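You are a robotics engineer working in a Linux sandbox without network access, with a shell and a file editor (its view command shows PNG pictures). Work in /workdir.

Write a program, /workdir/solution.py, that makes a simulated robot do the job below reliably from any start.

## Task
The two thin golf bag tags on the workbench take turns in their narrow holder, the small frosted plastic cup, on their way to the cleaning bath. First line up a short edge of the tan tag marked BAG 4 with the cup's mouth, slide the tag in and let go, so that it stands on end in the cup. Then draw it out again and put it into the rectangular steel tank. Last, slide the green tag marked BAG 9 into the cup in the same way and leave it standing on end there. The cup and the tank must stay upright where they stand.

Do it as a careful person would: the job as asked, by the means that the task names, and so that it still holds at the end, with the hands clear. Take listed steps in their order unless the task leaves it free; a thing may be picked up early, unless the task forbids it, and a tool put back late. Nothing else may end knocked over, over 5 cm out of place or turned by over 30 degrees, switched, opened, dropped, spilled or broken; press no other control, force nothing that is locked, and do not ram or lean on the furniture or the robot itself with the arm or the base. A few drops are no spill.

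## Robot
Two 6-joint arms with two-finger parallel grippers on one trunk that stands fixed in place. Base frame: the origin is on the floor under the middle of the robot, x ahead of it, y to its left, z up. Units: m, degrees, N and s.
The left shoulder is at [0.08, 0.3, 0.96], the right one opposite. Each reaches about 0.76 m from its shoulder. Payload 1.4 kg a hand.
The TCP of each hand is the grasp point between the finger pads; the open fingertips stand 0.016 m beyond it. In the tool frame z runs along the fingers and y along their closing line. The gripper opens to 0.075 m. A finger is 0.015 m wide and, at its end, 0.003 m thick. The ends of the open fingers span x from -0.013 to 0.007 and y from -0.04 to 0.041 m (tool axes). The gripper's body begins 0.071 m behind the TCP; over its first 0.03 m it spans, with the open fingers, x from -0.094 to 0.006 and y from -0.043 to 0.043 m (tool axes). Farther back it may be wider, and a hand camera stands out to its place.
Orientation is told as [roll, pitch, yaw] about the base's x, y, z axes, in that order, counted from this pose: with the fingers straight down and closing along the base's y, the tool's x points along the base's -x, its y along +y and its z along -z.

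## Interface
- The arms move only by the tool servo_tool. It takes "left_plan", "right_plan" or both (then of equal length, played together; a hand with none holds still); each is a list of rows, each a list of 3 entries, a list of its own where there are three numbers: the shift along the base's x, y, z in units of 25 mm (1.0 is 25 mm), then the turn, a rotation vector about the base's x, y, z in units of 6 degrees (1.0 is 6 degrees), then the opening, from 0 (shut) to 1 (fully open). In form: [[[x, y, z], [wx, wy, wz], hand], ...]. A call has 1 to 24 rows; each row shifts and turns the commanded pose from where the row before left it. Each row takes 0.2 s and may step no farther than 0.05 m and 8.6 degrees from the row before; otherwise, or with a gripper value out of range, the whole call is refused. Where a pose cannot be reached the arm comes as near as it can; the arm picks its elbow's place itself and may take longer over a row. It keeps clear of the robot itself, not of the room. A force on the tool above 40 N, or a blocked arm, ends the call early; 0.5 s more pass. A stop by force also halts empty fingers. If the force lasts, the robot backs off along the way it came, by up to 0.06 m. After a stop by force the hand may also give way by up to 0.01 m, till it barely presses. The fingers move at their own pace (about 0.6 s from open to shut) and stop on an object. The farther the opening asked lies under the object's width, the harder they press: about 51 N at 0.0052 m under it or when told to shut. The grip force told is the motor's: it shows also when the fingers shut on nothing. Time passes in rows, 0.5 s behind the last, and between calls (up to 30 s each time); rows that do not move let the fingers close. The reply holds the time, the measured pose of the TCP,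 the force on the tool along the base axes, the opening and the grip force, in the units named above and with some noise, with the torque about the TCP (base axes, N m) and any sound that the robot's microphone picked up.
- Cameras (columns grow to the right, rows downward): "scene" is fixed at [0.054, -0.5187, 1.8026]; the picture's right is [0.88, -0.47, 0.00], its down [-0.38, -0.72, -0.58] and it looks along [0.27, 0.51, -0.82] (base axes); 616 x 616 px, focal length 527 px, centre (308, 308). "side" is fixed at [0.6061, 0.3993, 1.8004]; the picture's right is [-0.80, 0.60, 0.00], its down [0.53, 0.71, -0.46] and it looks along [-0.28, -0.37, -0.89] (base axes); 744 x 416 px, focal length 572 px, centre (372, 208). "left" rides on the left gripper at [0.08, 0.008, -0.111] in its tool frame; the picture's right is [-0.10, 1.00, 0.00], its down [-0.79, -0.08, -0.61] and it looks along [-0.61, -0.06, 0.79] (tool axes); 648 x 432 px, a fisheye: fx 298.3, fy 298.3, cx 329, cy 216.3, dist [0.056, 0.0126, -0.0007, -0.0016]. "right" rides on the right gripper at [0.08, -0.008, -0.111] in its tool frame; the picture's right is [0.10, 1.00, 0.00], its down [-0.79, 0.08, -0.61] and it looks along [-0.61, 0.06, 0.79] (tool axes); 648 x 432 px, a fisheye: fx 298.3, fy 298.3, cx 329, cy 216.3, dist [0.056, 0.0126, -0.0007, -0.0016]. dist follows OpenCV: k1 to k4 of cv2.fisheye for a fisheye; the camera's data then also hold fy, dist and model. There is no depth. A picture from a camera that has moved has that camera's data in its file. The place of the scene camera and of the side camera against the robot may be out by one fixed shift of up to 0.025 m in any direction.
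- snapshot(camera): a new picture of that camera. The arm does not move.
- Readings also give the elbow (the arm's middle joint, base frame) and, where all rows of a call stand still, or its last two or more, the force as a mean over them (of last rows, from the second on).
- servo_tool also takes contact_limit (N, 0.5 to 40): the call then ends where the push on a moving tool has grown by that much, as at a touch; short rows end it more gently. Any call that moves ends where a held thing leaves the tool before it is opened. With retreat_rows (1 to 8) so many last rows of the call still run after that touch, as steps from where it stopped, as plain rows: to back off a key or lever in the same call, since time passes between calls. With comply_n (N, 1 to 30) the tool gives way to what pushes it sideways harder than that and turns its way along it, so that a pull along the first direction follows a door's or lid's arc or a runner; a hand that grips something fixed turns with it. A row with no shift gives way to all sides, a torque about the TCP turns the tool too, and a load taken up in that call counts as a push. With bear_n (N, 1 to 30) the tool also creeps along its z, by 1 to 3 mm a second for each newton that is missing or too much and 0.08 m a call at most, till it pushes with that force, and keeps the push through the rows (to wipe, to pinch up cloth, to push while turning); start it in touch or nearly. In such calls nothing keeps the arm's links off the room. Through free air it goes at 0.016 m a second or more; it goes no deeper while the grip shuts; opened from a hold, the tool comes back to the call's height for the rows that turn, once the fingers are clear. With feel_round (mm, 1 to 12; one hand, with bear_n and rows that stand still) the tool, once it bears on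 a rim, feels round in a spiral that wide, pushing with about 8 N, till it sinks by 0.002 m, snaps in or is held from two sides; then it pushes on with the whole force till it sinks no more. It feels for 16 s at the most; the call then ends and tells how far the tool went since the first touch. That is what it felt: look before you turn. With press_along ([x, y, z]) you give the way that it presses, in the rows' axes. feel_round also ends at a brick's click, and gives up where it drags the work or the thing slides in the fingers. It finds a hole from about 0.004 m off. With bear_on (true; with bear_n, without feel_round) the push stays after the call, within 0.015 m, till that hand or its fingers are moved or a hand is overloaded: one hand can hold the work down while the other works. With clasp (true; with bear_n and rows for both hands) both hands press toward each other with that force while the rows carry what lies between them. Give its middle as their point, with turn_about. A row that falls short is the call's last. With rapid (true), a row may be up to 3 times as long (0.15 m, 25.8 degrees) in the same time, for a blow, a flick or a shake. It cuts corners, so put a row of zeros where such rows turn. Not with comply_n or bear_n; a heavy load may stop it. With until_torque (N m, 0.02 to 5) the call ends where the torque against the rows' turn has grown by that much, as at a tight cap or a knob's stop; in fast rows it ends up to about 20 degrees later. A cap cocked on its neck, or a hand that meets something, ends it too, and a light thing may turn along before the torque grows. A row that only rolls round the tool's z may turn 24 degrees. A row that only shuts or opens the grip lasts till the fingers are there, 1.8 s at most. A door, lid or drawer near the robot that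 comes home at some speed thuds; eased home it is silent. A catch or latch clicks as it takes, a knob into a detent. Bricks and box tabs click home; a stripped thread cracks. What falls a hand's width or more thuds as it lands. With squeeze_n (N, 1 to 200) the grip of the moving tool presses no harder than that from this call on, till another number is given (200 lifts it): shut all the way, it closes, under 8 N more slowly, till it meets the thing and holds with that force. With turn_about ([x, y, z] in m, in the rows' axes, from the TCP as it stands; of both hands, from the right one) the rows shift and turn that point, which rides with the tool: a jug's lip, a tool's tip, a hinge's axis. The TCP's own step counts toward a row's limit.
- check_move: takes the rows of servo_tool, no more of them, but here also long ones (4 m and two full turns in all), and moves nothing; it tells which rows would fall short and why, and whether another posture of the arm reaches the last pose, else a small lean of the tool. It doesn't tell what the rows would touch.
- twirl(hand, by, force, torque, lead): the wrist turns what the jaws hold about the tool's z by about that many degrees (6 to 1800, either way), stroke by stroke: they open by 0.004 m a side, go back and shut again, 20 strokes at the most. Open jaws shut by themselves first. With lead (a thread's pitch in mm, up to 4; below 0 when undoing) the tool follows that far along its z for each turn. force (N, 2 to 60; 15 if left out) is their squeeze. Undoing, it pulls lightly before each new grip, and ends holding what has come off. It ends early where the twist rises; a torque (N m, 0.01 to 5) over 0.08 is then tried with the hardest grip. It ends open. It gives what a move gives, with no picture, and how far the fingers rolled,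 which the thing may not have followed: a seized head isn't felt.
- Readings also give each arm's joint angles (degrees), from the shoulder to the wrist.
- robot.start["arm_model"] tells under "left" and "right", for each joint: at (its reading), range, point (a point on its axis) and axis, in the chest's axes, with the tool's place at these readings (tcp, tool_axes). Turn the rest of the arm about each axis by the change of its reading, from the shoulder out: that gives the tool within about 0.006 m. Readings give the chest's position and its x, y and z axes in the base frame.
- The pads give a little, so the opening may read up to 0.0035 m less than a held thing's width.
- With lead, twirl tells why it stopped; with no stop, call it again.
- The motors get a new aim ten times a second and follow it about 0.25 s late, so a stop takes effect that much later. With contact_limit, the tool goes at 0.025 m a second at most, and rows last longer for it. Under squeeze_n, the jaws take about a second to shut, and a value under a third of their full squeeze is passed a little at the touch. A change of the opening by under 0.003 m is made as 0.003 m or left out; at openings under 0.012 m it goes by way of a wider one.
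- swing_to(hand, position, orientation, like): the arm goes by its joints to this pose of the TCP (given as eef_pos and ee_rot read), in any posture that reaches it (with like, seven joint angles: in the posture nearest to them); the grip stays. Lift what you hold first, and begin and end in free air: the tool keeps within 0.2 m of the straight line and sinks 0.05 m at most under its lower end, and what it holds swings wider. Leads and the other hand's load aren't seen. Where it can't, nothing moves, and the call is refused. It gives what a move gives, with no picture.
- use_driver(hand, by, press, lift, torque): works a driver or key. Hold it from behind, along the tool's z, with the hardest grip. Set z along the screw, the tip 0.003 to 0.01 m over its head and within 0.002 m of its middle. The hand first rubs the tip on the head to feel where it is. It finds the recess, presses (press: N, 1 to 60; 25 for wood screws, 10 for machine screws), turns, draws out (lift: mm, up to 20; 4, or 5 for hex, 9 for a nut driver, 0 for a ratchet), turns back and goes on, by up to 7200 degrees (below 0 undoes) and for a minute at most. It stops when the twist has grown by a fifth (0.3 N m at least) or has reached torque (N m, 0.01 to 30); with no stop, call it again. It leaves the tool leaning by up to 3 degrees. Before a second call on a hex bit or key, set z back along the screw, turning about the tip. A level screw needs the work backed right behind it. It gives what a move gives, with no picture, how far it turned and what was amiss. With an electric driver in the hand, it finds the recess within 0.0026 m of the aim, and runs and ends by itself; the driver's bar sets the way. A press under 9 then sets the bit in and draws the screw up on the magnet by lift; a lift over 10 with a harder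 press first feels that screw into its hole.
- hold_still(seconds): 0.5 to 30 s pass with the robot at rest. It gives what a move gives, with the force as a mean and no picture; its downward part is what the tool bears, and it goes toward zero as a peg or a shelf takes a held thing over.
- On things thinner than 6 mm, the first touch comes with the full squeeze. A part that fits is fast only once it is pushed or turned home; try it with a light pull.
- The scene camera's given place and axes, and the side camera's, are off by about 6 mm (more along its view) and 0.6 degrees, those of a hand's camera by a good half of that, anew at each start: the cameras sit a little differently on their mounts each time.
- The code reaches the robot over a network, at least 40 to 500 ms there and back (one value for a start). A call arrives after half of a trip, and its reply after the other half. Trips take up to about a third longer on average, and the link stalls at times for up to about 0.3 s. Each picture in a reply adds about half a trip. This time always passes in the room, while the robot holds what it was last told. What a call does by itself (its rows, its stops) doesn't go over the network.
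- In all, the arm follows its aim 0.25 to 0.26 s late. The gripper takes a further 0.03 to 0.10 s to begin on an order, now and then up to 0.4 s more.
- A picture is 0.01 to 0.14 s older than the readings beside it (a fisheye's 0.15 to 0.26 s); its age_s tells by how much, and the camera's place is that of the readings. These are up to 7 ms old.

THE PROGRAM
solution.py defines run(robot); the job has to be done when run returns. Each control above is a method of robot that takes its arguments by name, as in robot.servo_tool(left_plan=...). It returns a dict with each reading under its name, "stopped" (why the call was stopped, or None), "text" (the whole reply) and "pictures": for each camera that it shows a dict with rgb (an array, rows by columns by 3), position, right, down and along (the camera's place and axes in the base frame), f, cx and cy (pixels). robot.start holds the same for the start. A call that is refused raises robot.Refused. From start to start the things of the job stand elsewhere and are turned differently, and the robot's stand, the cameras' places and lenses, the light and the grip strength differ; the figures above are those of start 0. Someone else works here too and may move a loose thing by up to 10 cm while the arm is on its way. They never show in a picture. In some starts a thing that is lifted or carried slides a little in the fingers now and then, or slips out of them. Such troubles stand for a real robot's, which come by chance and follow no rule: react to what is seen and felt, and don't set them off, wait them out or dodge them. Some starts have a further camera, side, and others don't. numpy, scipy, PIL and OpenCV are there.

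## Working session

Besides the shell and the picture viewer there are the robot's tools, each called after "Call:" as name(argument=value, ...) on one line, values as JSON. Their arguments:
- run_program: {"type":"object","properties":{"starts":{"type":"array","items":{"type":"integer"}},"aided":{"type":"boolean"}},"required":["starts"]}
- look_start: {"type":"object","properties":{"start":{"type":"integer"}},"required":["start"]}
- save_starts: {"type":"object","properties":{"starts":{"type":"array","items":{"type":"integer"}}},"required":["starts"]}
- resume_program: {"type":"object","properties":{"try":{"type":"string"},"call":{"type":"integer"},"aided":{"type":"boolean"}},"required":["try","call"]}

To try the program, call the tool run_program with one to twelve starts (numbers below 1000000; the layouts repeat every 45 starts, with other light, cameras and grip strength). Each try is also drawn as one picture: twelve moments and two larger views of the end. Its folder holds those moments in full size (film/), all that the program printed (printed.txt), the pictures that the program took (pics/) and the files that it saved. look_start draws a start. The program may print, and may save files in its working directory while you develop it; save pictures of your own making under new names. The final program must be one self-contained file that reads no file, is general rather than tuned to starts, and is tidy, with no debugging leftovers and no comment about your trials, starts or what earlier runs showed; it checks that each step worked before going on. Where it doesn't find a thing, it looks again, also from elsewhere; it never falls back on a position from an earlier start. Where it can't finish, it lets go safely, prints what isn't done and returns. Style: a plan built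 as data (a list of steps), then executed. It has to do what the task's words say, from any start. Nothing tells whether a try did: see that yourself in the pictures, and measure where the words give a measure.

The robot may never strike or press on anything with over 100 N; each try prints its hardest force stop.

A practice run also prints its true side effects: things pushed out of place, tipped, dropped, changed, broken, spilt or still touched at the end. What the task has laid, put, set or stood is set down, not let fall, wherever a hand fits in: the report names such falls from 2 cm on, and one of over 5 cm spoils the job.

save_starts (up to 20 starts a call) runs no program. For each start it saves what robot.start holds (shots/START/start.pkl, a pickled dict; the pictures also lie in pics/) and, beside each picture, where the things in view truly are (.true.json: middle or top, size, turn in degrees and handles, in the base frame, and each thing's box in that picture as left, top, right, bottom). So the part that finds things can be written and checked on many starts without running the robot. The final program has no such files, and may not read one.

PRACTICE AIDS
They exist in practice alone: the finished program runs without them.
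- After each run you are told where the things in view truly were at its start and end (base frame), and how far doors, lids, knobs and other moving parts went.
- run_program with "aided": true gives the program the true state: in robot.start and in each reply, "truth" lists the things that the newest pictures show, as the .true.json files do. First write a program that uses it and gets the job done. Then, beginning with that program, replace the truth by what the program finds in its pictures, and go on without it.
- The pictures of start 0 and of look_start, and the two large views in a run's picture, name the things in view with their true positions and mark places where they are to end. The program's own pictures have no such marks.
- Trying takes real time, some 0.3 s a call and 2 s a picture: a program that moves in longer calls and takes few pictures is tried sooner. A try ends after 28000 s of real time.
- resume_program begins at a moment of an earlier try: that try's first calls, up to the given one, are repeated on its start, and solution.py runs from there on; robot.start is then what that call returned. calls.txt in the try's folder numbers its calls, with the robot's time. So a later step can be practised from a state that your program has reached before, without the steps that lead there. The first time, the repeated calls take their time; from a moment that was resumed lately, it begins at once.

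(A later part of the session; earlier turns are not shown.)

```bash
cd /workdir; cat src/3_finding.py src/4_room.py
```

```text
# ---------------------------------------------------------------- finding the things

def box_loop(length, width, z, corner, counts):
    a, b = length / 2, width / 2
    xs, ys = np.linspace(corner - a, a - corner, counts[0]), np.linspace(corner - b, b - corner, counts[1])
    return np.vstack([grid(xs, [-b], [z]), grid([a], ys, [z]), grid(xs[::-1], [b], [z]), grid([-a], ys[::-1], [z])])


LABEL_LOOP = box_loop(LABEL_LENGTH, LABEL_WIDTH, TAG_THICK / 2, 0.004, (8, 4))
BORDER_LOOP = box_loop(0.072, 0.039, TAG_THICK / 2, 0.004, (8, 4))
TEXT_AREA = grid(span(0.024, 0.002), span(0.01, 0.002), [TAG_THICK / 2])
TAG_TOP = grid([TAG_LENGTH / 2 - 0.002], span(0.018, 0.003), [0])
TANK_LOOP = box_loop(TANK_LENGTH, TANK_WIDTH, TANK_HEIGHT, 0.014, (9, 7))
TANK_INSIDE = grid(span(0.025, 0.025), span(0.025, 0.025), [TANK_HEIGHT])
FLOOR_LOOP = (CUP_FOOT - CUP_WALL / 2) * heading(np.arange(0, 360, 22.5)) + FLOOR * Z


def cup_loops(eye, feet):
    """The silhouettes of cups that stand at these points."""
    facing = azimuth(eye - feet)[:, None]
    graze = np.degrees(np.arccos(np.minimum(CUP_RIM / norm((eye - feet)[:, :2]), 0.9)))[:, None]
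    share = np.linspace(0.1, 0.9, 5)[:, None]
    radius = CUP_FOOT + share * (CUP_RIM - CUP_FOOT)
    near = CUP_FOOT * heading(facing + graze * np.linspace(-0.8, 0.8, 8))
    far = CUP_RIM * heading(facing + 180 + (180 - graze) * np.linspace(-0.85, 0.85, 10)) + CUP_HEIGHT * Z
    up, down = (radius * heading(facing + side * graze) + share * CUP_HEIGHT * Z for side in (1, -1))
    return feet[:, None] + np.concatenate([near, up, far, down[:, ::-1]], 1)


def stand_out(view, image, loops, gap, cap):
    """How much brighter closed loops of points are inside than outside, from -1 to 1."""
    pixels = view.project(loops)
    normals = unit((np.roll(pixels, -1, -2) - np.roll(pixels, 1, -2))[..., ::-1] * [1, -1])
    normals *= np.sign(dot(normals, pixels - pixels.mean(-2, keepdims=True)))[..., None]
    step = normals * np.maximum(gap / view.pixel_size(loops), 1.3)[..., None]
    inner, outer = pixels - step, pixels + step
    seen = view.sees(inner) & view.sees(outer)
    rise = np.clip((sample(image, inner) - sample(image, outer)) / cap, -1, 1)
    return np.sum(rise * seen, -1) / np.maximum(seen.sum(-1), 0.7 * seen.shape[-1])


def bright_places(view, image, area, step, probes, margin):
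    """Places in an area (middle, reach) where the image is brighter than the bench at the probes."""
    places = area[0] + grid(span(area[1][0], step), span(area[1][1], step), [0])
    pixels = view.project(places[:, None] + probes)
    seen = view.sees(pixels).any(1)
    values = np.median(sample(image, pixels[seen]), 1)
    return places[seen][values > np.percentile(values, 25) + margin] if seen.any() else places[:0]


def candidates(scores, places, yaws, count):
    """The poses with the best scores (by yaw and place) that lie apart, each with its score."""
    best, found = scores.max(0), []
    while len(found) < count and len(best) and best.max() > 0.4:
        k = best.argmax()
        found.append(((places[k], turn(Z, yaws[scores[:, k].argmax()])), best[k]))
        best[norm(places - places[k]) < 0.03] = 0
    return found


def flat_candidates(view, image, loop, places, yaw_step, gap, cap, count):
    yaws = np.arange(0.0, 180.0, yaw_step)
    scores = [stand_out(view, image, places[:, None] + loop @ turn(Z, yaw).T, gap, cap) for yaw in yaws]
    return candidates(np.array(scores), places, yaws, count)


def best_of(found, least):
    """The best of some pairs (pose, quality), or None if none is good enough."""
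    return max((pair for pair in found if pair[1] >= least), key=lambda pair: pair[1], default=None)


def standing(doubt):
    """Spread of a fit for a thing on the bench; doubt is the camera's error in height and tilt."""
    return [0.01, 0.01, doubt[0], doubt[1], doubt[1], 6]


def tag_colour(view, pose):
    """The name of the tag whose label lies at this pose, or None."""
    border, text = (view.project(place(pose, points)) for points in (BORDER_LOOP, TEXT_AREA))
    border, text = border[view.sees(border)], text[view.sees(text)]
    if min(len(border), len(text)) < 8:
        return None
    channels = view.red, view.green, view.blue
    light = sample(view.green, text)
    paper = np.array([np.median(sample(image, text[light >= np.percentile(light, 70)])) for image in channels])
    red, green, blue = np.array([np.median(sample(image, border)) for image in channels]) / np.maximum(paper, 1)
    if np.percentile(light, 8) > 0.85 * paper[1] or paper[2] < 0.55 * paper[0]:
        return None
    if green > 1.35 * red and green > 1.15 * blue:
        return "green"
    return "tan" if red > 0.5 and red > 1.03 * green and green > 1.15 * blue else None


def fit_label(view, name, pose, spread, off):
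    return fit(view, view.blue if name == "tan" else view.red, LABEL, pose, spread, off, 10)


def find_tag(view, name, area, doubt):
    """A tag that lies face up in an area."""
    area = area[0] + TAG_THICK / 2 * Z, area[1]
    places = bright_places(view, view.veil, area, 0.004, 0.0105 * heading(np.arange(0, 360, 45)), 32)
    found = [fit_label(view, name, pose, standing(doubt), 0.003)
             for pose, _ in flat_candidates(view, view.veil, LABEL_LOOP, places, 12, 0.0035, 25, 6)]
    return best_of([pair for pair in found if tag_colour(view, pair[0]) == name], 0.85)


def tag_tint(view, name):
    """An image in which a tag is brighter than frosted plastic and steel."""
    return -view.veil if name == "tan" else view.green - view.red


def best_silhouette(view, image, poses, cap):
    """Of many poses for a tag, the one that stands out most from what lies around it, and by how much."""
    eye = rotate(np.swapaxes(poses[1], 1, 2), view.pose[0] - poses[0])
    outline = tag_outline(eye)
    across = unit(np.cross(outline.along, eye[:, None] - outline.points))
    across *= 0.0012 * np.sign(dot(across, outline.outward))[..., None]
    inner, outer = (view.project(place(poses, outline.points + side * across)) for side in (-1, 1))
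    seen = view.sees(inner) & view.sees(outer)
    rise = np.tanh((sample(image, inner) - sample(image, outer)) / cap)
    scores = np.sum(rise * seen, -1) / np.maximum(seen.sum(-1), 0.6 * seen.shape[-1])
    return pick(poses, scores.argmax()), scores.max()


def standing_pose(foot, facing, lean=0.0):
    """A tag on end: its x axis up, its z axis towards an azimuth, to which its top leans."""
    rot = turn(Z, facing) @ turn(Y, lean) @ np.array([Z, -Y, X]).T
    return foot + rot[..., 0] * TAG_LENGTH / 2, rot


def find_tag_in_cup(view, name, cup):
    facing, bottom, top, along = grid(np.arange(0, 180, 4.0), span(0.009, 0.003), span(0.015, 0.0015),
                                      span(0.002, 0.002)).T
    foot = cup[0] + FLOOR * Z + bottom[:, None] * heading(facing) + along[:, None] * heading(facing + 90)
    poses = standing_pose(foot, facing, np.degrees(np.arcsin((top - bottom) / TAG_LENGTH)))
    pose, score = best_silhouette(view, tag_tint(view, name), poses, 50)
    top = view.project(place(pose, TAG_TOP))
    red, green, blue = (np.median(sample(image, top)) for image in (view.red, view.green, view.blue))
    coloured = red > green > 1.3 * blue if name == "tan" else green > 1.2 * max(red, blue)
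    return (pose, score) if coloured and score > 0.12 else None


def tag_share_of_tank(view, tank):
    """How much of the tank's floor that is in sight has the tan tag's colour, in tag areas."""
    floor = grid(span(TANK_LENGTH / 2 - 0.006, 0.002), span(TANK_WIDTH / 2 - 0.006, 0.002), [FLOOR + TAG_THICK])
    eye = place(invert(tank), view.pose[0])
    mouth = floor + (eye - floor) * (TANK_HEIGHT - floor[:, 2:]) / (eye[2] - floor[:, 2:])
    pixels = view.project(place(tank, floor))
    pixels = pixels[view.sees(pixels) & (abs(mouth[:, :2]) < np.array([TANK_LENGTH, TANK_WIDTH]) / 2 - 0.005).all(1)]
    red, green, blue = (sample(image, pixels) for image in (view.red, view.green, view.blue))
    return np.sum((red > 70) & (red > 1.1 * green) & (red > 1.7 * blue)) * 0.002**2 / (TAG_LENGTH * TAG_WIDTH)


def fit_cup(view, pose, spread, off):
    in_sight = 0.28 if view.pixel_size(pose[0]) < 0.0008 else 0.5  # from close by, a held tag hides much of it
    return fit(view, view.veil, cup_outline, pose, spread, off, 3.5, in_sight=in_sight)


def find_cup(view, area, doubt):
    places = bright_places(view, view.veil, area, 0.004, FLOOR_LOOP[::4] * [0.6, 0.6, 1], 5)
    silhouette = stand_out(view, view.veil, cup_loops(view.pose[0], places), 0.004, 10)
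    floor = stand_out(view, view.veil, places[:, None] + FLOOR_LOOP, 0.004, 10)
    found = []
    for pose, score in candidates(np.sqrt(np.maximum(silhouette, 0) * np.maximum(floor, 0))[None], places, [0.0], 5):
        pose, share = fit_cup(view, pose, standing(doubt), 0.005)
        found.append((pose, share * (0.85 if view.close_to(pose[0]) else score)))
    return best_of(found, 0.52)


def fit_tank(view, pose, spread):
    """The tank as a hand's camera sees it, by its rim and handles."""
    contrast = view.contrast
    pose = close_in(view, contrast, TANK_WIRES.points, pose, spread)
    return fit(view, contrast, TANK_WIRES, pose, spread, 0.002, 0.6, noise=0.6)


def find_tank(view, area, doubt):
    steel = np.minimum(view.grey + 60, view.blue - 15)
    places = bright_places(view, steel, area, 0.008, TANK_INSIDE, 20)
    found = []
    for pose, score in flat_candidates(view, view.grey, TANK_LOOP, places, 6, 0.007, 20, 3):
        if view.close_to(pose[0]):
            found.append(fit_tank(view, pose, standing(doubt)))
        else:
            pose, share = fit(view, view.grey, TANK_MOUTH, pose, standing((doubt[0] / 3, doubt[1])), 0.004, 4, 0.6)
            light = np.median(sample(view.blue, view.project(place(pose, TANK_INSIDE))))
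            found.append((pose, score * share * min(light / 70, 1)))
    return best_of(found, 0.68)


def refit(view, name, pose, off):
    """Measure a thing that is known to lie within off of a pose; returns its pose and match, or None."""
    spread = [off / 2] * 3 + [0.5 + 70 * off] * 2 + [4.0]
    if name in TAGS:
        return best_of([fit_label(view, name, pose, spread, off)], 0.8)
    return best_of([fit_cup(view, pose, spread, off) if name == "cup" else fit_tank(view, pose, spread)], 0.62)


def find(view, name, area, doubt):
    """A thing's pose and how well it matched, or None."""
    if name in TAGS:
        return find_tag(view, name, area, doubt)
    return {"cup": find_cup, "tank": find_tank}[name](view, area, doubt)

# ---------------------------------------------------------------- what is known of the bench

WORK_AREA = np.array([0.5, -0.05, BENCH]), (0.26, 0.6)
MAP_CELL, MAP_CORNER, MAP_SHAPE = 0.01, np.array([0.1, -1.0]), (85, 185)
CLUTTER_HEIGHT = 0.16  # assumed for whatever is not known to be bare wood
FIXED_CAMERA_DOUBT = 0.012, 1.0
FIXED_CAMERA_ERROR = 0.06

TAG_POINTS = grid(span(TAG_LENGTH / 2, TAG_LENGTH / 6), span(TAG_WIDTH / 2, TAG_WIDTH / 4), [0])
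TAG_CORNERS = grid([-1, 1], [-1, 1], [-1, 1]) * [TAG_LENGTH, TAG_WIDTH, TAG_THICK] / 2
HULLS = {
    "tan": TAG_CORNERS,
    "green": TAG_CORNERS,
    "cup": np.vstack([CUP_RIM * heading(np.arange(0, 360, 30.0)) + z * Z for z in (0, CUP_HEIGHT)]),
    "tank": grid([-TANK_LENGTH / 2, TANK_LENGTH / 2], [-TANK_WIDTH / 2, TANK_WIDTH / 2], [0, TANK_HANDLES]),
}


def outside(*excess):
    """Signed distance to a box, from how far a point lies beyond each pair of its faces."""
    excess = np.stack(np.broadcast_arrays(*excess), -1)
    return norm(np.maximum(excess, 0)) + np.minimum(excess.max(-1), 0)


def distance_to(name, pose, points, hollow=False):
    x, y, z = np.moveaxis((points - pose[0]) @ pose[1], -1, 0)
    if name == "cup":
        return outside(np.hypot(x, y) - CUP_RIM - CUP_WALL / 2, z - CUP_HEIGHT)
    if name in TAGS:
        return outside(abs(x) - TAG_LENGTH / 2, abs(y) - TAG_WIDTH / 2, abs(z) - TAG_THICK / 2)
    beyond = outside(abs(x) - TANK_LENGTH / 2 + 0.014, abs(y) - TANK_WIDTH / 2 + 0.014) - 0.014
    walls = outside(abs(beyond + 0.0015) - 0.0015 if hollow else beyond, z - TANK_HEIGHT)
    return np.minimum(walls, outside(abs(abs(x) - TANK_LENGTH / 2) - 0.003, abs(y) - 0.028, z - TANK_HANDLES))


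def upright(pose):
    return pose[0], align(pose[1][:, 2], Z) @ pose[1]


def on_bench(view, name, pose):
    """Slide a thing along the line of sight till it stands on the bench."""
    middle = place(pose, HULLS[name].mean(0))
    level = BENCH + (TAG_THICK / 2 if name in TAGS else 0)
    ray = middle - view.pose[0]
    return upright(shifted(pose, ray * (level - pose[0][2]) / ray[2]))


class Room:
    """The things' poses, and the parts of the bench that were seen to be bare."""

    def __init__(self, robot):
        self.robot = robot
        self.cameras = [name for name in ("scene", "side") if name in robot.start["pictures"]]
        self.things = {}
        self.sightings = {camera: {} for camera in self.cameras}
        self.offsets = {}
        self.anchored = False
        self.bare = {}
        self.clutter = np.zeros(MAP_SHAPE)
        self.front = WORK_AREA[0][0]  # the bench is known to reach at least this far towards the robot

    def area_of(self, name, reach=0.14):
        if name not in self.things:
            return WORK_AREA
        return np.append(self.things[name][0][:2], BENCH), (reach, reach)

    def survey(self, names, pictures=None):
        """Look for things with the fixed cameras; returns the names of those that were seen."""
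        pictures = pictures or {camera: self.robot.snapshot(camera=camera)["pictures"][camera]
                                for camera in self.cameras}
        views = {camera: View(pictures[camera]) for camera in self.cameras}
        seen = []
        for name in names:
            found = {camera: find(view, name, self.area_of(name), FIXED_CAMERA_DOUBT) for camera, view in views.items()}
            poses = {camera: on_bench(views[camera], name, pair[0]) for camera, pair in found.items() if pair}
            if name in TAGS:
                poses = {camera: pose for camera, pose in poses.items() if not self.in_tank(camera, pose[0])}
            if poses:
                self.adopt(name, poses, max(poses, key=lambda camera: found[camera][1]))
                seen.append(name)
        for camera, view in views.items():
            self.map_bare_wood(camera, view)
        self.map_clutter()
        self.front = min([self.front] + [self.things[name][0][0] for name in seen])
        return seen

    def in_tank(self, camera, point):
        return "tank" in self.things and distance_to("tank", self.things["tank"], point + self.offsets.get(camera, 0)) < 0

    def adopt(self, name, poses, clearest):
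        """Take a thing's pose from the cameras that agree with the clearest one."""
        agreeing = [camera for camera in poses if norm(poses[camera][0] - poses[clearest][0]) < 1.5 * FIXED_CAMERA_ERROR]
        places = [poses[camera][0] + self.offsets[camera] for camera in agreeing if camera in self.offsets]
        middle = np.mean(places or [poses[camera][0] for camera in agreeing], 0)
        if name in self.things and norm(middle - self.things[name][0]) > 0.02:
            self.forget_sightings(name)
        self.things[name] = middle, poses[clearest][1]
        for camera in agreeing:
            self.sightings[camera][name] = poses[camera]
            self.offsets.setdefault(camera, middle - poses[camera][0])

    def forget_sightings(self, name):
        for sightings in self.sightings.values():
            sightings.pop(name, None)

    def forget(self, name):
        self.things.pop(name, None)
        self.forget_sightings(name)

    def anchor(self, name, pose, fresh):
        """A hand has measured a thing: move all that the fixed cameras told along with it.

        Unless they have just seen it too, a large shift means that the thing itself was moved.
        """
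        shift = (pose[0] - self.things[name][0]) * [1, 1, 0]
        if norm(shift) < (FIXED_CAMERA_ERROR if fresh or not self.anchored else 0.02):
            self.things = {other: shifted(old, shift) for other, old in self.things.items()}
            self.offsets = {camera: offset + shift for camera, offset in self.offsets.items()}
            self.front += shift[0]
            self.anchored = True
            self.map_clutter()
        else:
            self.forget_sightings(name)
        self.things[name] = pose

    def map_bare_wood(self, camera, view):
        cells = np.append(MAP_CORNER, BENCH) + MAP_CELL * grid(*map(np.arange, MAP_SHAPE), [0])
        pixels = view.project(cells)
        red, green, blue = (sample(image, pixels) + 8 for image in (view.red, view.green, view.blue))
        colour = np.stack([red, np.log(red / green), np.log(green / blue)], -1)
        in_sight = view.sees(pixels)
        warm = in_sight & (colour > [80, 0.12, 0.12]).all(1)
        red, warmth, yellowness = (colour / (np.median(colour[warm], 0) if warm.any() else np.inf)).T
        wood = (red > 0.4) & (warmth > 0.5) & (yellowness > 0.4) & (yellowness < 2 * warmth)
        for name, pose in self.sightings[camera].items():
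            view.cover(place(pose, HULLS[name]), int(0.008 / view.pixel_size(pose[0])))
        self.bare[camera] = self.bare.get(camera, False) | in_sight & (wood | ~view.sees(pixels))

    def map_clutter(self):
        bare = np.zeros(MAP_SHAPE, bool)
        for camera, wood in self.bare.items():
            cells = np.rint(self.offsets.get(camera, Z)[:2] / MAP_CELL).astype(int)
            bare |= np.roll(wood.reshape(MAP_SHAPE), cells, (0, 1))
        self.clutter = np.clip(2.5 * gaussian_filter(1.0 - bare, 1.5) - 0.25, 0, 1)

    def clutter_at(self, points):
        cells = (np.maximum(points[..., :2], [self.front, -np.inf]) - MAP_CORNER) / MAP_CELL
        return sample(self.clutter, cells[..., ::-1])

    def bare_places(self):
        """Points on the bench with bare wood all round them."""
        places = grid(self.front + np.arange(0.04, 0.2, 0.04), span(0.4, 0.04), [BENCH])
        clutter = self.clutter_at(places[:, None] + 0.05 * heading(np.arange(0, 360, 45))).max(1)
        return places[clutter <= np.percentile(clutter, 30)]

    def clearance(self, points, radii, ignore=(), hollow=False):
        """Least distance of rows of spheres to the known things."""
        gaps = [distance_to(name, pose, points, hollow) - radii
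                for name, pose in self.things.items() if name not in ignore]
        return np.min(gaps, (0, -1)) if gaps else np.ones(points.shape[:-2])

    def intrusion(self, points, radii):
        """How deep rows of spheres may reach into unknown things."""
        return np.max(np.maximum(BENCH + CLUTTER_HEIGHT + radii - points[..., 2], 0) * self.clutter_at(points), -1)
```

```bash
cd /workdir; cat src/5_hand.py src/6_planning.py
```

```text
# ---------------------------------------------------------------- the hands

FULL_OPENING = 0.075
ROW_SHIFT, ROW_TURN, MOST_ROWS = 0.025, 6.0, 24
FINGER_PROFILE = np.array([[-4.7, 3, 15.5, 2], [-17, 5, 1.7, 3], [-29, 7, -13, 3], [-47, 14.5, -31, 4],
                           [-70, 22, -49, 5], [-90, 22, -65, 6]])  # far x, thickness, z (mm), points
LINK_RADIUS = 0.05
SAFE_HEIGHT = BENCH + 0.125
OFFSET_DOUBT = np.array([0.7, 1.2, 1.2, 1.5, 1.5, 4.0])  # degrees by which the joints' readings may be out
TOPS = {"tan": 0.0, "green": 0.0, "cup": CUP_HEIGHT, "tank": TANK_HEIGHT}  # where a thing is measured best
FIRST_LEAD, MOST_LEAD = np.array([0.08, 0.55, 0.4, 0.35, 0.25, 0.2]), 1.6  # degrees, joint by joint


class Trouble(Exception):
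    """Something did not go as planned; the step is tried again from a fresh look."""


def hand_spheres(opening, held=None):
    """Centres in the tool frame and radii of spheres that stand for a hand and what it holds."""
    parts = [(grid(np.linspace(far, 6, int(count)), [-500 * opening - thick, 500 * opening + thick], [z]) / 1000, 0.0)
             for far, thick, z, count in FINGER_PROFILE]
    parts += [(grid(np.linspace(-0.094, 0.006, 6), span(0.043, 0.043 / 2), [-0.071, -0.101]), 0.0),
              ([[-0.044, 0, -0.135]], 0.04), ([[0.08, 0, -0.111]], 0.03), ([[0.04, 0, -0.125]], 0.012)]
    if held is not None:
        parts.append((place(held, TAG_POINTS), TAG_THICK / 2))
    return np.vstack([points for points, _ in parts]), np.concatenate([[r] * len(points) for points, r in parts])


class Hand:
    """One arm: where it is, what it holds, and how it moves and looks."""

    def __init__(self, robot, room, name):
        self.robot, self.room, self.name = robot, room, name
        self.reading = robot.start
        self.aim = self.read()
        self.adrift = False  # after a stop, the commanded pose is only known roughly
        self.opening = FULL_OPENING
        self.lead = np.array([-FIRST_LEAD, FIRST_LEAD])  # for joints that turn backwards and forwards
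        self.offsets = np.zeros(6)  # the true joint angles less those that are read
        self.sightings = []
        self.mount, self.mount_match = drawn_mount(name), 0.0
        self.tag, self.grip = None, None  # the tag in the hand, and its pose in the tool frame
        self.held_width = 0.0
        self.calibrate(robot.start["pictures"][name])

    def read(self):
        rot = Rotation.from_euler("xyz", self.reading[f"{self.name}_ee_rot"], degrees=True).as_matrix()
        return np.array(self.reading[f"{self.name}_eef_pos"]), rot @ HAND_DOWN

    @property
    def joints(self):
        return joints_for(self.name, self.read())

    @property
    def pose(self):
        return self.pose_at(self.joints)

    @property
    def width(self):
        return self.reading[f"{self.name}_gripper_width"]

    def pose_at(self, joints):
        return pick(forward(self.name, joints + self.offsets), 0)

    def joints_for(self, pose):
        return joints_for(self.name, pose) - self.offsets

    def spheres(self, joints, opening, held):
        """Spheres for the hand and the arm in the room, for rows of joint angles."""
        *poses, links = forward(self.name, joints + self.offsets)
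        points, radii = hand_spheres(opening, held)
        return np.concatenate([place(poses, points), links], 1), np.append(radii, [LINK_RADIUS] * links.shape[1])

    def strain(self, poses, opening, held=None, ignore=(), hollow=False, wanted=0.03):
        """A cost for each of many poses: high near joint limits and things, infinite beyond them."""
        joints = self.joints_for(poses)
        cost, usable = np.full(len(joints), np.inf), slack(joints) > 1
        if usable.any():
            points, radii = self.spheres(joints[usable], opening, held)
            bulky = radii > 0.01
            gap = np.minimum(self.room.clearance(points, radii, ignore, hollow),
                             (points[:, bulky, 2] - radii[bulky]).min(1) - BENCH)
            left = slack(joints[usable])
            cost[usable] = (0.1 * np.maximum(16 - left, 0) ** 2 + 4 * np.maximum(5 - left, 0) ** 2
                            + 60 * np.maximum(1 - gap / wanted, 0) ** 2 + np.where(gap > 0.003, 0, np.inf)
                            + 300 * self.room.intrusion(points, radii))
        return cost

    # looking

    def calibrate(self, picture):
        mount, match = measure_mount(self.name, picture, self.width)
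        if match > self.mount_match:
            self.mount, self.mount_match = mount, match

    def look(self):
        """A view from the hand's camera, with the hand itself marked as hidden."""
        picture = self.robot.snapshot(camera=self.name)["pictures"][self.name]
        if self.mount_match < 0.9 and self.tag is None:
            self.calibrate(picture)
        view = View(picture, compose(self.pose, self.mount))
        for side in (1, -1):
            view.cover(place(self.pose, finger_edge(side, self.width)))
        view.cover(place(self.pose, grid(span(0.047, 0.005) - 0.042, span(0.065, 0.01), [-0.06, -0.085])))
        if self.tag:
            self.track(view)
            view.cover(place(compose(self.pose, self.grip), TAG_CORNERS))
        return view

    def track(self, view):
        """Measure how the held tag sits in the fingers, where it may have slid and swivelled."""
        if self.width < TAG_WIDTH / 2:
            return
        found = []
        for swivel in (0, 15, -15, 30, -30):
            guess = compose((FINGERTIP - turn(Y, swivel) @ FINGERTIP, turn(Y, swivel)), self.grip)
            found.append(fit_label(view, self.tag, compose(self.pose, guess), [0.008] * 3 + [8] * 3, 0.016))
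            if found[-1][1] > 0.9:
                break
        best = best_of(found, 0.7)
        if not best:
            raise Trouble(f"the {self.tag} tag is not seen in the hand")
        self.grip = compose(invert(self.pose), best[0])

    def learn(self, name, seen, view):
        """Correct the joints' offsets and a view by a thing that it shows; returns the thing's true pose."""
        top = compose(invert(self.pose), (place(seen, TOPS[name] * Z), seen[1]))
        self.sightings.append((name, self.joints, *top))
        self.offsets = least_squares(self.discrepancies, self.offsets).x
        view.pose = compose(self.pose, self.mount)
        return upright(shifted(compose(self.pose, top), -TOPS[name] * Z))

    def discrepancies(self, offsets):
        """With the right offsets, things are seen upright on the bench, and mostly where they were seen last."""
        names, joints, *tops = map(np.array, zip(*self.sightings))
        points, rots = compose(forward(self.name, joints + offsets), tops)
        heights = [BENCH + (TOPS[name] or TAG_THICK / 2) for name in names]
        last = [max(np.flatnonzero(names[:k] == name), default=k) for k, name in enumerate(names)]
        turned = (azimuth(rots[..., 0]) - azimuth(rots[last, :, 0]) + 90) % 180 - 90
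        misses = np.column_stack([np.degrees(rots[:, :2, 2]), turned * (names != "cup"),
                                  (points[:, 2] - heights) / 0.003, (points - points[last])[:, :2] / 0.003])
        return np.append(offsets / OFFSET_DOUBT, np.arcsinh(misses))

    # moving

    def play(self, aims, rest=1):
        """Command a row for each of these poses (as they are read), then stand still."""
        rows = []
        for aim in aims + aims[-1:] * rest:
            rows.append([((aim[0] - self.aim[0]) / ROW_SHIFT).tolist(),
                         (rotvec(aim[1] @ self.aim[1].T) / ROW_TURN).tolist(), self.opening / FULL_OPENING])
            self.aim = aim
        for first in range(0, len(rows), MOST_ROWS):
            self.reading = self.robot.servo_tool(**{f"{self.name}_plan": rows[first:first + MOST_ROWS]})
            self.adrift |= any("out of reach" in key for key in self.reading)
            if self.reading["stopped"]:
                break
        if self.reading["stopped"] or norm(self.aim[0] - self.read()[0]) > 0.03:
            self.aim, self.adrift = self.read(), True
            raise Trouble(f"the {self.name} arm stopped: {self.reading['stopped'] or 'it fell short'}")
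        if self.has_lost_tag():
            raise Trouble(f"the {self.tag} tag has slipped")

    def straight_to(self, aim, pace):
        shift, spin = aim[0] - self.aim[0], rotvec(aim[1] @ self.aim[1].T)
        count = int(max(norm(shift) / pace, norm(spin) / 5)) + 1
        self.play([(self.aim[0] + shift * share, turn(unit(spin), norm(spin) * share) @ self.aim[1])
                   for share in np.arange(1, count + 1) / count])

    def move(self, pose, pace=0.012, nudges=2, within=0.0015):
        """Go straight to a pose and, if it is in free air, nudge the arm on till it is there.

        Friction keeps each joint short of its aim, so the aim leads by as much as it last trailed.
        Returns by how much the hand misses the pose.
        """
        wanted = np.clip(self.joints_for(pose), JOINT_LOW, JOINT_HIGH)
        if norm(self.pose_at(wanted)[0] - pose[0]) > 0.005:
            raise Trouble(f"the {self.name} arm can't reach far enough")
        for _ in range(1 + nudges):
            way = wanted - self.joints
            aim = wanted + self.lead.mean(0) + np.ptp(self.lead, axis=0) / 2 * np.clip(way / 0.2, -1, 1)
            aim = np.clip(aim, JOINT_LOW, JOINT_HIGH)
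            self.straight_to(pick(forward(self.name, aim), 0), pace)
            if nudges:
                trail = np.clip(aim - self.joints, -MOST_LEAD, MOST_LEAD)
                self.lead += 0.6 * (trail - self.lead) * [way < -0.2, way > 0.2]
            if norm(pose[0] - self.pose[0]) < within and norm(rotvec(pose[1] @ self.pose[1].T)) < 600 * within:
                break
        return self.pose[0] - pose[0]

    def shift(self, by, pace=0.012):
        self.straight_to(shifted(self.aim, by), pace)

    def set_opening(self, opening):
        self.opening = opening
        self.play([self.aim], rest=2)

    def hold(self, name, pose):
        self.tag, self.grip, self.held_width = name, compose(invert(self.pose), pose), self.width

    def let_go(self, opening):
        self.tag = self.grip = None
        self.set_opening(opening)

    def rise(self):
        """Go straight up till the hand and what it holds are clear of the things, or the joints end."""
        points, radii = hand_spheres(self.width, self.grip)
        missing = SAFE_HEIGHT - (place(self.pose, points)[:, 2] - radii).min()
        lifts = [lift for lift in np.arange(0.01, missing, 0.005)
                 if slack(joints_for(self.name, shifted(self.aim, lift * Z))) > 0.5]
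        if lifts:
            self.shift(lifts[-1] * Z, pace=0.02)

    def withdraw(self):
        """After trouble: give up a grip that has failed, and get clear."""
        if self.has_lost_tag():
            self.tag = self.grip = None
        if self.tag is None and self.opening == 0:
            self.set_opening(min(self.width + 0.012, FULL_OPENING))
        self.rise()

    def has_lost_tag(self):
        return self.tag is not None and self.width < self.held_width - 0.002

    def regain_aim(self):
        """Command the present pose outright, so that further steps count from a known one."""
        position, orientation, joints = (self.reading[f"{self.name}_{key}"]
                                         for key in ("eef_pos", "ee_rot", "joint angles"))
        self.aim, self.adrift = self.read(), False
        self.reading = self.robot.swing_to(hand=self.name, position=position, orientation=orientation, like=joints)

    def park(self):
        s = SIDES[self.name]
        pose = np.array([0.2, 0.52 * s, 1.13]), hand_rotation(55 * s, 30)
        if norm(pose[0] - self.aim[0]) > 0.01:
            self.rise()
            self.travel(pose)

    def travel(self, pose):
        """Go to a pose by the joints, with the arm raised on the way as far as things require."""
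        if self.adrift:
            self.regain_aim()
        start, goal = joints_for(self.name, self.aim), np.clip(self.joints_for(pose), JOINT_LOW, JOINT_HIGH)
        shoulder = np.eye(6)[1]
        routes = [np.array([start, start - first * shoulder, goal - second * shoulder, goal])
                  for first, second in itertools.product((0, 5, 10, 16, 24), repeat=2)]
        route = min(routes, key=self.route_cost)
        self.play(self.aims_along(route))

    def route_cost(self, route):
        joints = np.vstack([np.linspace(a, b, 3 + int(abs(b - a).max() / 3)) for a, b in zip(route, route[1:])])
        points, radii = self.spheres(joints, max(self.width, self.opening), self.grip)
        gaps = np.minimum(self.room.clearance(points, radii), (points[..., 2] - radii).min(1) - BENCH)
        from_ends = np.minimum(*(norm(points - points[end]).max(1) for end in (0, -1)))
        wanted = np.minimum(min(gaps[0], gaps[-1]) + 0.4 * from_ends, 0.04)
        intrusion = self.room.intrusion(points, radii)
        return (abs(np.diff(route, axis=0)).max(1).sum() + 10000 * np.maximum(wanted - gaps, 0).max()
                + 1000 * intrusion.max() + 20 * intrusion.sum())

    def aims_along(self, route):
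        aims = []
        for a, b in zip(route, route[1:]):
            positions, rotations, _ = forward(self.name, np.linspace(a, b, 21))
            turns = norm(rotvec(rotations[1:] @ np.swapaxes(rotations[:-1], 1, 2)))
            count = int(np.ceil(20 * max(norm(np.diff(positions, axis=0)).max() / 0.035, turns.max() / 7.5) - 1e-6))
            if count:
                aims += zip(*forward(self.name, np.linspace(a, b, count + 1)[1:])[:2])
        return aims or [self.aim]

# ---------------------------------------------------------------- where the hands must be

TIP_CORNERS = np.array([[-0.005, 0, 0.0165], [0.006, 0, 0.0165]])
FLARE = 43  # degrees by which a finger widens on the side away from the camera
AZIMUTHS = np.arange(-180.0, 180.0, 5.0)
PINCH_OPENING, DRAW_OPENING = 0.064, 0.026
DRAW_TILTS = 10, 20, 30, 40, 50, 60
ENTRY_DEPTH, DRAW_DEPTH, DRAW_LIFT = 0.011, 0.02, 0.105
DETOUR_COST = 40
RIM = CUP_RIM * heading(np.arange(0, 360, 10.0)) + CUP_HEIGHT * Z
TIPPING = [  # the tag's lean, how far the fingertips reach below its top, and the opening
    (14, 0.017, 0.014), (28, 0.015, 0.028), (42, 0.013, 0.042), (56, 0.011, 0.042), (68, 0.009, 0.042)]


def fingertips_at(point, rot):
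    """The hand's pose that has the middle of its tips over a point, their lowest corner level with it."""
    corners = TIP_CORNERS @ np.swapaxes(rot, -1, -2)
    return point - corners.mean(-2) * [1, 1, 0] - corners[..., 2].min(-1)[..., None] * Z, rot


def pinch_hold(askew, along, tilt):
    """The hand's pose at the long edges of a lying tag, in the tag's frame."""
    return fingertips_at(np.multiply.outer(along, X) - TAG_THICK / 2 * Z, hand_rotation(askew, tilt))


END_HOLD = pinch_hold(0, 0.036, -20)


def over_cup(grip, cup, towards, height, back=0.0, aside=0.0):
    """The hand's pose that hangs its tag on end, with the lower edge this high over the cup's rim."""
    foot = cup[0] + (CUP_HEIGHT + height) * Z - back * heading(towards) + aside * heading(towards + 90)
    return compose(standing_pose(foot, towards + 180), invert(grip))


def insertion_depth(grip):
    """How far a tag can go into the cup with the fingers still clear of the rim."""
    overhang = TAG_LENGTH / 2 + place(invert(grip), TIP_CORNERS)[:, 0].min()
    return min(overhang - 0.0025, CUP_HEIGHT - FLOOR)


def draw_pose(cup, towards, tilt, depth):
    """The hand with its tips this deep in the cup, and the fingers centred in the mouth."""
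    ahead = max(depth, ENTRY_DEPTH) / 2 * (np.tan(np.radians(tilt)) - np.tan(np.radians(FLARE - tilt)))
    return fingertips_at(cup[0] + (CUP_HEIGHT - depth) * Z + ahead * heading(towards), hand_rotation(towards, tilt))


def cheapest(costs, *columns):
    """The lowest of some costs, and the entries of the columns that go with it."""
    best = np.argmin(costs)
    return (costs[best], *(column[best] for column in columns))


def choose(options, what):
    """The cheapest of some options that each begin with their cost, without the cost."""
    cost, *rest = min(options, key=lambda option: option[0])
    if not np.isfinite(cost):
        raise Trouble(f"there is no way to {what}")
    return rest


def plan_look(hand, target, distance, near=None):
    """A pose in free air from which the hand's camera sees a point, past what the hand holds."""
    radial = azimuth(target - arm_base(hand.name))
    aside = (-32, 32) if hand.tag and hand.width > TAG_WIDTH / 2 else (0,)
    towards, tilt, farther, side = grid(radial + span(90, 10), range(0, 70, 10), (0, 0.03, 0.06, 0.09), aside).T
    rot = hand_rotation(towards, tilt)
    ray = turn(X, side) @ turn(Y, -17) @ Z
    poses = target - rotate(rot, hand.mount[0] + (distance + farther)[:, None] * ray), rot
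    points, radii = hand_spheres(hand.opening, hand.grip)
    lowest = (place(poses, points)[..., 2] - radii).min(1)
    near = hand_rotation(radial, 20) if near is None else near
    costs = (hand.strain(poses, hand.opening, hand.grip, wanted=0.05) + 2000 * np.maximum(SAFE_HEIGHT - lowest, 0)
             + 0.4 * norm(rotvec(rot @ near.T)) + 100 * farther)
    return tuple(choose([cheapest(costs, *poses)], "look from close by"))


def plan_sighting(hand, view, towards, height, share):
    """How far back and aside a tag must hang for the camera to see this share of the cup's rim past it."""
    cup = hand.room.things["cup"]
    back, aside = grid(np.arange(0.01, 0.08, 0.01), span(0.09, 0.01)).T
    poses = over_cup(hand.grip, cup, towards + 0 * back, height, back[:, None], aside[:, None])
    rims = [place(invert(compose(poses, hand.mount)), place(cup, RIM + error * Z)) for error in (-height / 3, 0)]
    shown = np.min([view.sees(view.project_local(rim)).mean(1) for rim in rims], 0)
    costs = (hand.strain(poses, PINCH_OPENING, hand.grip, ignore=["cup"]) + 300 * np.maximum(share - shown, 0)
             + 300 * np.hypot(back, aside) + 100 * norm(poses[0] - hand.pose[0]))
    return choose([cheapest(costs, back, aside)], "look at the cup's mouth")


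def tipping_poses(grip, foot, towards, tilt, fall):
    """The hand's poses for standing its tag on a floor and then easing it over, between loose fingers."""
    rot = hand_rotation(towards, tilt)
    lowest = (place(grip, TAG_CORNERS) @ np.swapaxes(rot, 1, 2))[..., 2].min(1)
    poses = [(foot - rotate(rot, grip[0]) * [1, 1, 0] - lowest[:, None] * Z, rot)]
    for lean, depth, opening in TIPPING:
        top = foot + TAG_LENGTH * (np.sin(np.radians(lean)) * fall + np.cos(np.radians(lean)) * Z)
        poses.append(fingertips_at(top + (TAG_THICK - opening) / 2 * fall - depth * Z, rot))
    return poses


def plan_tipping(hand, middles, near=None):
    """The hand's poses for laying a tag, held by its faces, flat with its middle at one of these points."""
    up = hand.grip[1][:, 0]
    radial = azimuth(middles.mean(0) - arm_base(hand.name))
    tilts = np.degrees(np.arctan2(-up[0], -up[2])) + span(10, 10)
    index, towards, tilt, side = grid(range(len(middles)), radial + span(90, 10), tilts, [-90, 90]).T
    tags = middles[index.astype(int)], turn(Z, towards + side)
    fits = hand.room.clearance(place(tags, TAG_POINTS), 0, hollow=True) > 0.007
    if not fits.any():
        raise Trouble(f"there is no room for the {hand.tag} tag")
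    fall = tags[1][fits, :, 0]
    poses = tipping_poses(hand.grip, tags[0][fits] - TAG_LENGTH / 2 * fall, towards[fits], tilt[fits], fall)
    extra = 0.3 * abs(tilt[fits] - tilts[1]) + (0 if near is None else norm(rotvec(poses[0][1] @ near.T)))

    def strain(pose, lift, *holding):
        return np.maximum(*(hand.strain(shifted(pose, up * Z), *holding, hollow=True, wanted=0.02) for up in (0, lift)))

    options, worst = [], strain(poses[0], 0.1, 0.014, hand.grip)
    for count, (lean, _, opening) in enumerate(TIPPING, 1):
        worst = np.maximum(worst, strain(poses[count], 0.06, opening))
        costs = worst + extra + 60 * np.cos(np.radians(lean))
        options.append((costs.min(), [pick(pose, costs.argmin()) for pose in poses[:count + 1]]))
    return choose(options, f"lay the {hand.tag} tag flat")[0]


def tank_cost(hand, tilt):
    """Roughly what it will cost this hand to reach into the tank with this tilt."""
    middle = place(hand.room.things["tank"], 0.05 * Z)
    rot = hand_rotation(azimuth(middle - arm_base(hand.name)) + span(60, 15), tilt)
    return min(hand.strain(fingertips_at(middle, rot), 0.04, hollow=True, wanted=0.02).min(), 1000)


def with_twist(costs):
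    """For each azimuth, the cost of turning a tag in the cup from there to the best one nearby, and that one."""
    twists = (AZIMUTHS[:, None] - AZIMUTHS + 180) % 360 - 180
    totals = costs + np.where(abs(twists) > 40, np.inf, 0.25 * abs(twists) + 4 * (twists != 0))
    return totals.min(1), AZIMUTHS[totals.argmin(1)]


def draw_costs(hand, tilt):
    """For each azimuth to reach into the cup by: the cost, and the azimuth to come out by."""
    deep = draw_pose(hand.room.things["cup"], AZIMUTHS, tilt, DRAW_DEPTH)
    inside, before, after = (hand.strain(shifted(deep, up * Z), DRAW_OPENING, ignore=["cup", *TAGS])
                             for up in (0, 0.05, DRAW_LIFT))
    after, out = with_twist(after)
    return np.maximum(inside, before) + after + 0.03 * max(tilt - 30, 0) ** 2 + tank_cost(hand, tilt), out


def plan_draw(hands, tag):
    """The hand, its tilt and its azimuths in and out for drawing a tag from the cup by its faces."""
    askew = (AZIMUTHS - azimuth(tag[1][:, 2])) % 180 - 90
    extra = np.where(abs(askew) > 22, np.inf, 0.3 * askew**2)
    return choose([(cost, hand, tilt, towards, out) for hand in hands for tilt in DRAW_TILTS
                   for costs, outs in [draw_costs(hand, tilt)]
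                   for cost, towards, out in [cheapest(costs + extra, AZIMUTHS, outs)]], "reach into the cup")


def later_costs(hands, name):
    """For each azimuth to leave a tag in the cup by: what drawing it out again will cost, if that is due."""
    if name != "tan":
        return 0 * AZIMUTHS
    costs = np.min([draw_costs(hand, tilt)[0] for hand in hands for tilt in DRAW_TILTS], 0)
    quarter = len(AZIMUTHS) // 4
    costs = np.minimum(np.roll(costs, quarter), np.roll(costs, -quarter))
    return np.minimum(costs - min(costs.min(), 1000), 300)


def best_insertion(hand, grip, later):
    """The cost of standing a tag in the cup, the azimuth to go in by and the one to let go by."""
    cup, things = hand.room.things["cup"], ["cup", *TAGS]
    deep = hand.strain(over_cup(grip, cup, AZIMUTHS, -insertion_depth(grip)), PINCH_OPENING, ignore=things)
    high = hand.strain(over_cup(grip, cup, AZIMUTHS, 0.016), PINCH_OPENING, grip, ignore=things)
    askance = (AZIMUTHS - azimuth(cup[0] - arm_base(hand.name)) + 180) % 360 - 180
    entry, towards = with_twist(high + deep / 2 + 0.002 * askance**2)
    return cheapest(entry + deep / 2 + later, towards, AZIMUTHS)


def onward_costs(hands, name):
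    """For each hand: what the way into the cup will cost once it holds a tag by its end."""
    later = later_costs(hands, name)
    return {hand: best_insertion(hand, invert(END_HOLD), later)[0] for hand in hands}


def pinch_costs(hand, poses, opening, name):
    return sum(hand.strain(shifted(poses, up * Z), opening, ignore=[name], wanted=0.025) for up in (0, 0.04))


def both_ends(tag):
    return np.array([tag[0], tag[0]]), turn(Z, azimuth(tag[1][:, 0]) + np.array([0, 180]))


def plan_pinch(hands, name, onward, keep=None):
    """The hand, the tag's pose, the hold and the opening for pinching a tag off the bench.

    The hold is END_HOLD if that will do; with any other the tag is first moved to a better place.
    """
    options = []
    for hand in hands:
        ends, change = both_ends(hand.room.things[name]), 15 * (hand is not keep)
        cost, *tag = cheapest(pinch_costs(hand, compose(ends, END_HOLD), PINCH_OPENING, name), *ends)
        options.append((cost + onward[hand] + change, hand, tuple(tag), END_HOLD, PINCH_OPENING))
        for most_askew, most_along, opening in ((0, 0.03, 0.062), (14, 0.015, 0.067), (28, 0.015, FULL_OPENING)):
            end, askew, along, tilt = grid([0, 1], sorted({-most_askew, most_askew}),
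                                           span(most_along, 0.015), range(-10, 50, 10)).T
            tags, holds = pick(ends, end.astype(int)), pinch_hold(askew, along, tilt)
            costs = (pinch_costs(hand, compose(tags, holds), opening, name) + DETOUR_COST + min(onward.values())
                     + 1.5 * most_askew + 300 * abs(along) + 0.01 * (tilt - 10) ** 2 + change)
            best = np.argmin(costs)
            options.append((costs[best], hand, pick(tags, best), pick(holds, best), opening))
    return choose(options, f"pinch the {name} tag")


def resting_hold(grip):
    """The hand's pose on its tag once that lies on the bench, however it has swivelled in the fingers."""
    hold = invert(grip)
    tilt = np.degrees(np.arctan2(hold[1][0, 2], -hold[1][2, 2]))
    tips = place(hold, TIP_CORNERS).mean(0) * [1, 1, 0] - TAG_THICK / 2 * Z
    return fingertips_at(tips, turn(Y, tilt - np.clip(tilt, -22, 42)) @ hold[1])


def plan_set_down(hand, onward):
    """A place on bare wood for the tag in the hand, where a hand can then take it by its end."""
    room, name, now = hand.room, hand.tag, compose(hand.pose, hand.grip)
    yaws = AZIMUTHS[::3]
    x, y, yaw = grid(room.front + np.arange(0, 0.2, 0.02), span(0.48, 0.03), yaws).T
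    tags = np.stack([x, y, 0 * x + BENCH + TAG_THICK / 2], 1), turn(Z, yaw)
    again = np.min([pinch_costs(other, compose(tags, END_HOLD), PINCH_OPENING, name) + cost + 15 * (other is not hand)
                    for other, cost in onward.items()], 0).reshape(-1, len(yaws))
    again = np.minimum(np.minimum(again, np.roll(again, len(yaws) // 2, 1)).ravel(), 500)
    covered = place(tags, 1.4 * TAG_POINTS)
    costs = (again + pinch_costs(hand, compose(tags, resting_hold(hand.grip)), PINCH_OPENING, name)
             + 200 * room.clutter_at(covered).max(1) + np.where(room.clearance(covered, 0, [name]) > 0.01, 0, np.inf)
             + 40 * norm(tags[0] - now[0]) + 0.03 * angle_between(tags[1][..., 0], now[1][:, 0])
             + 200 * np.maximum(room.front + 0.03 - x, 0))
    return tuple(choose([cheapest(costs, *tags)], f"set the {name} tag down"))
```

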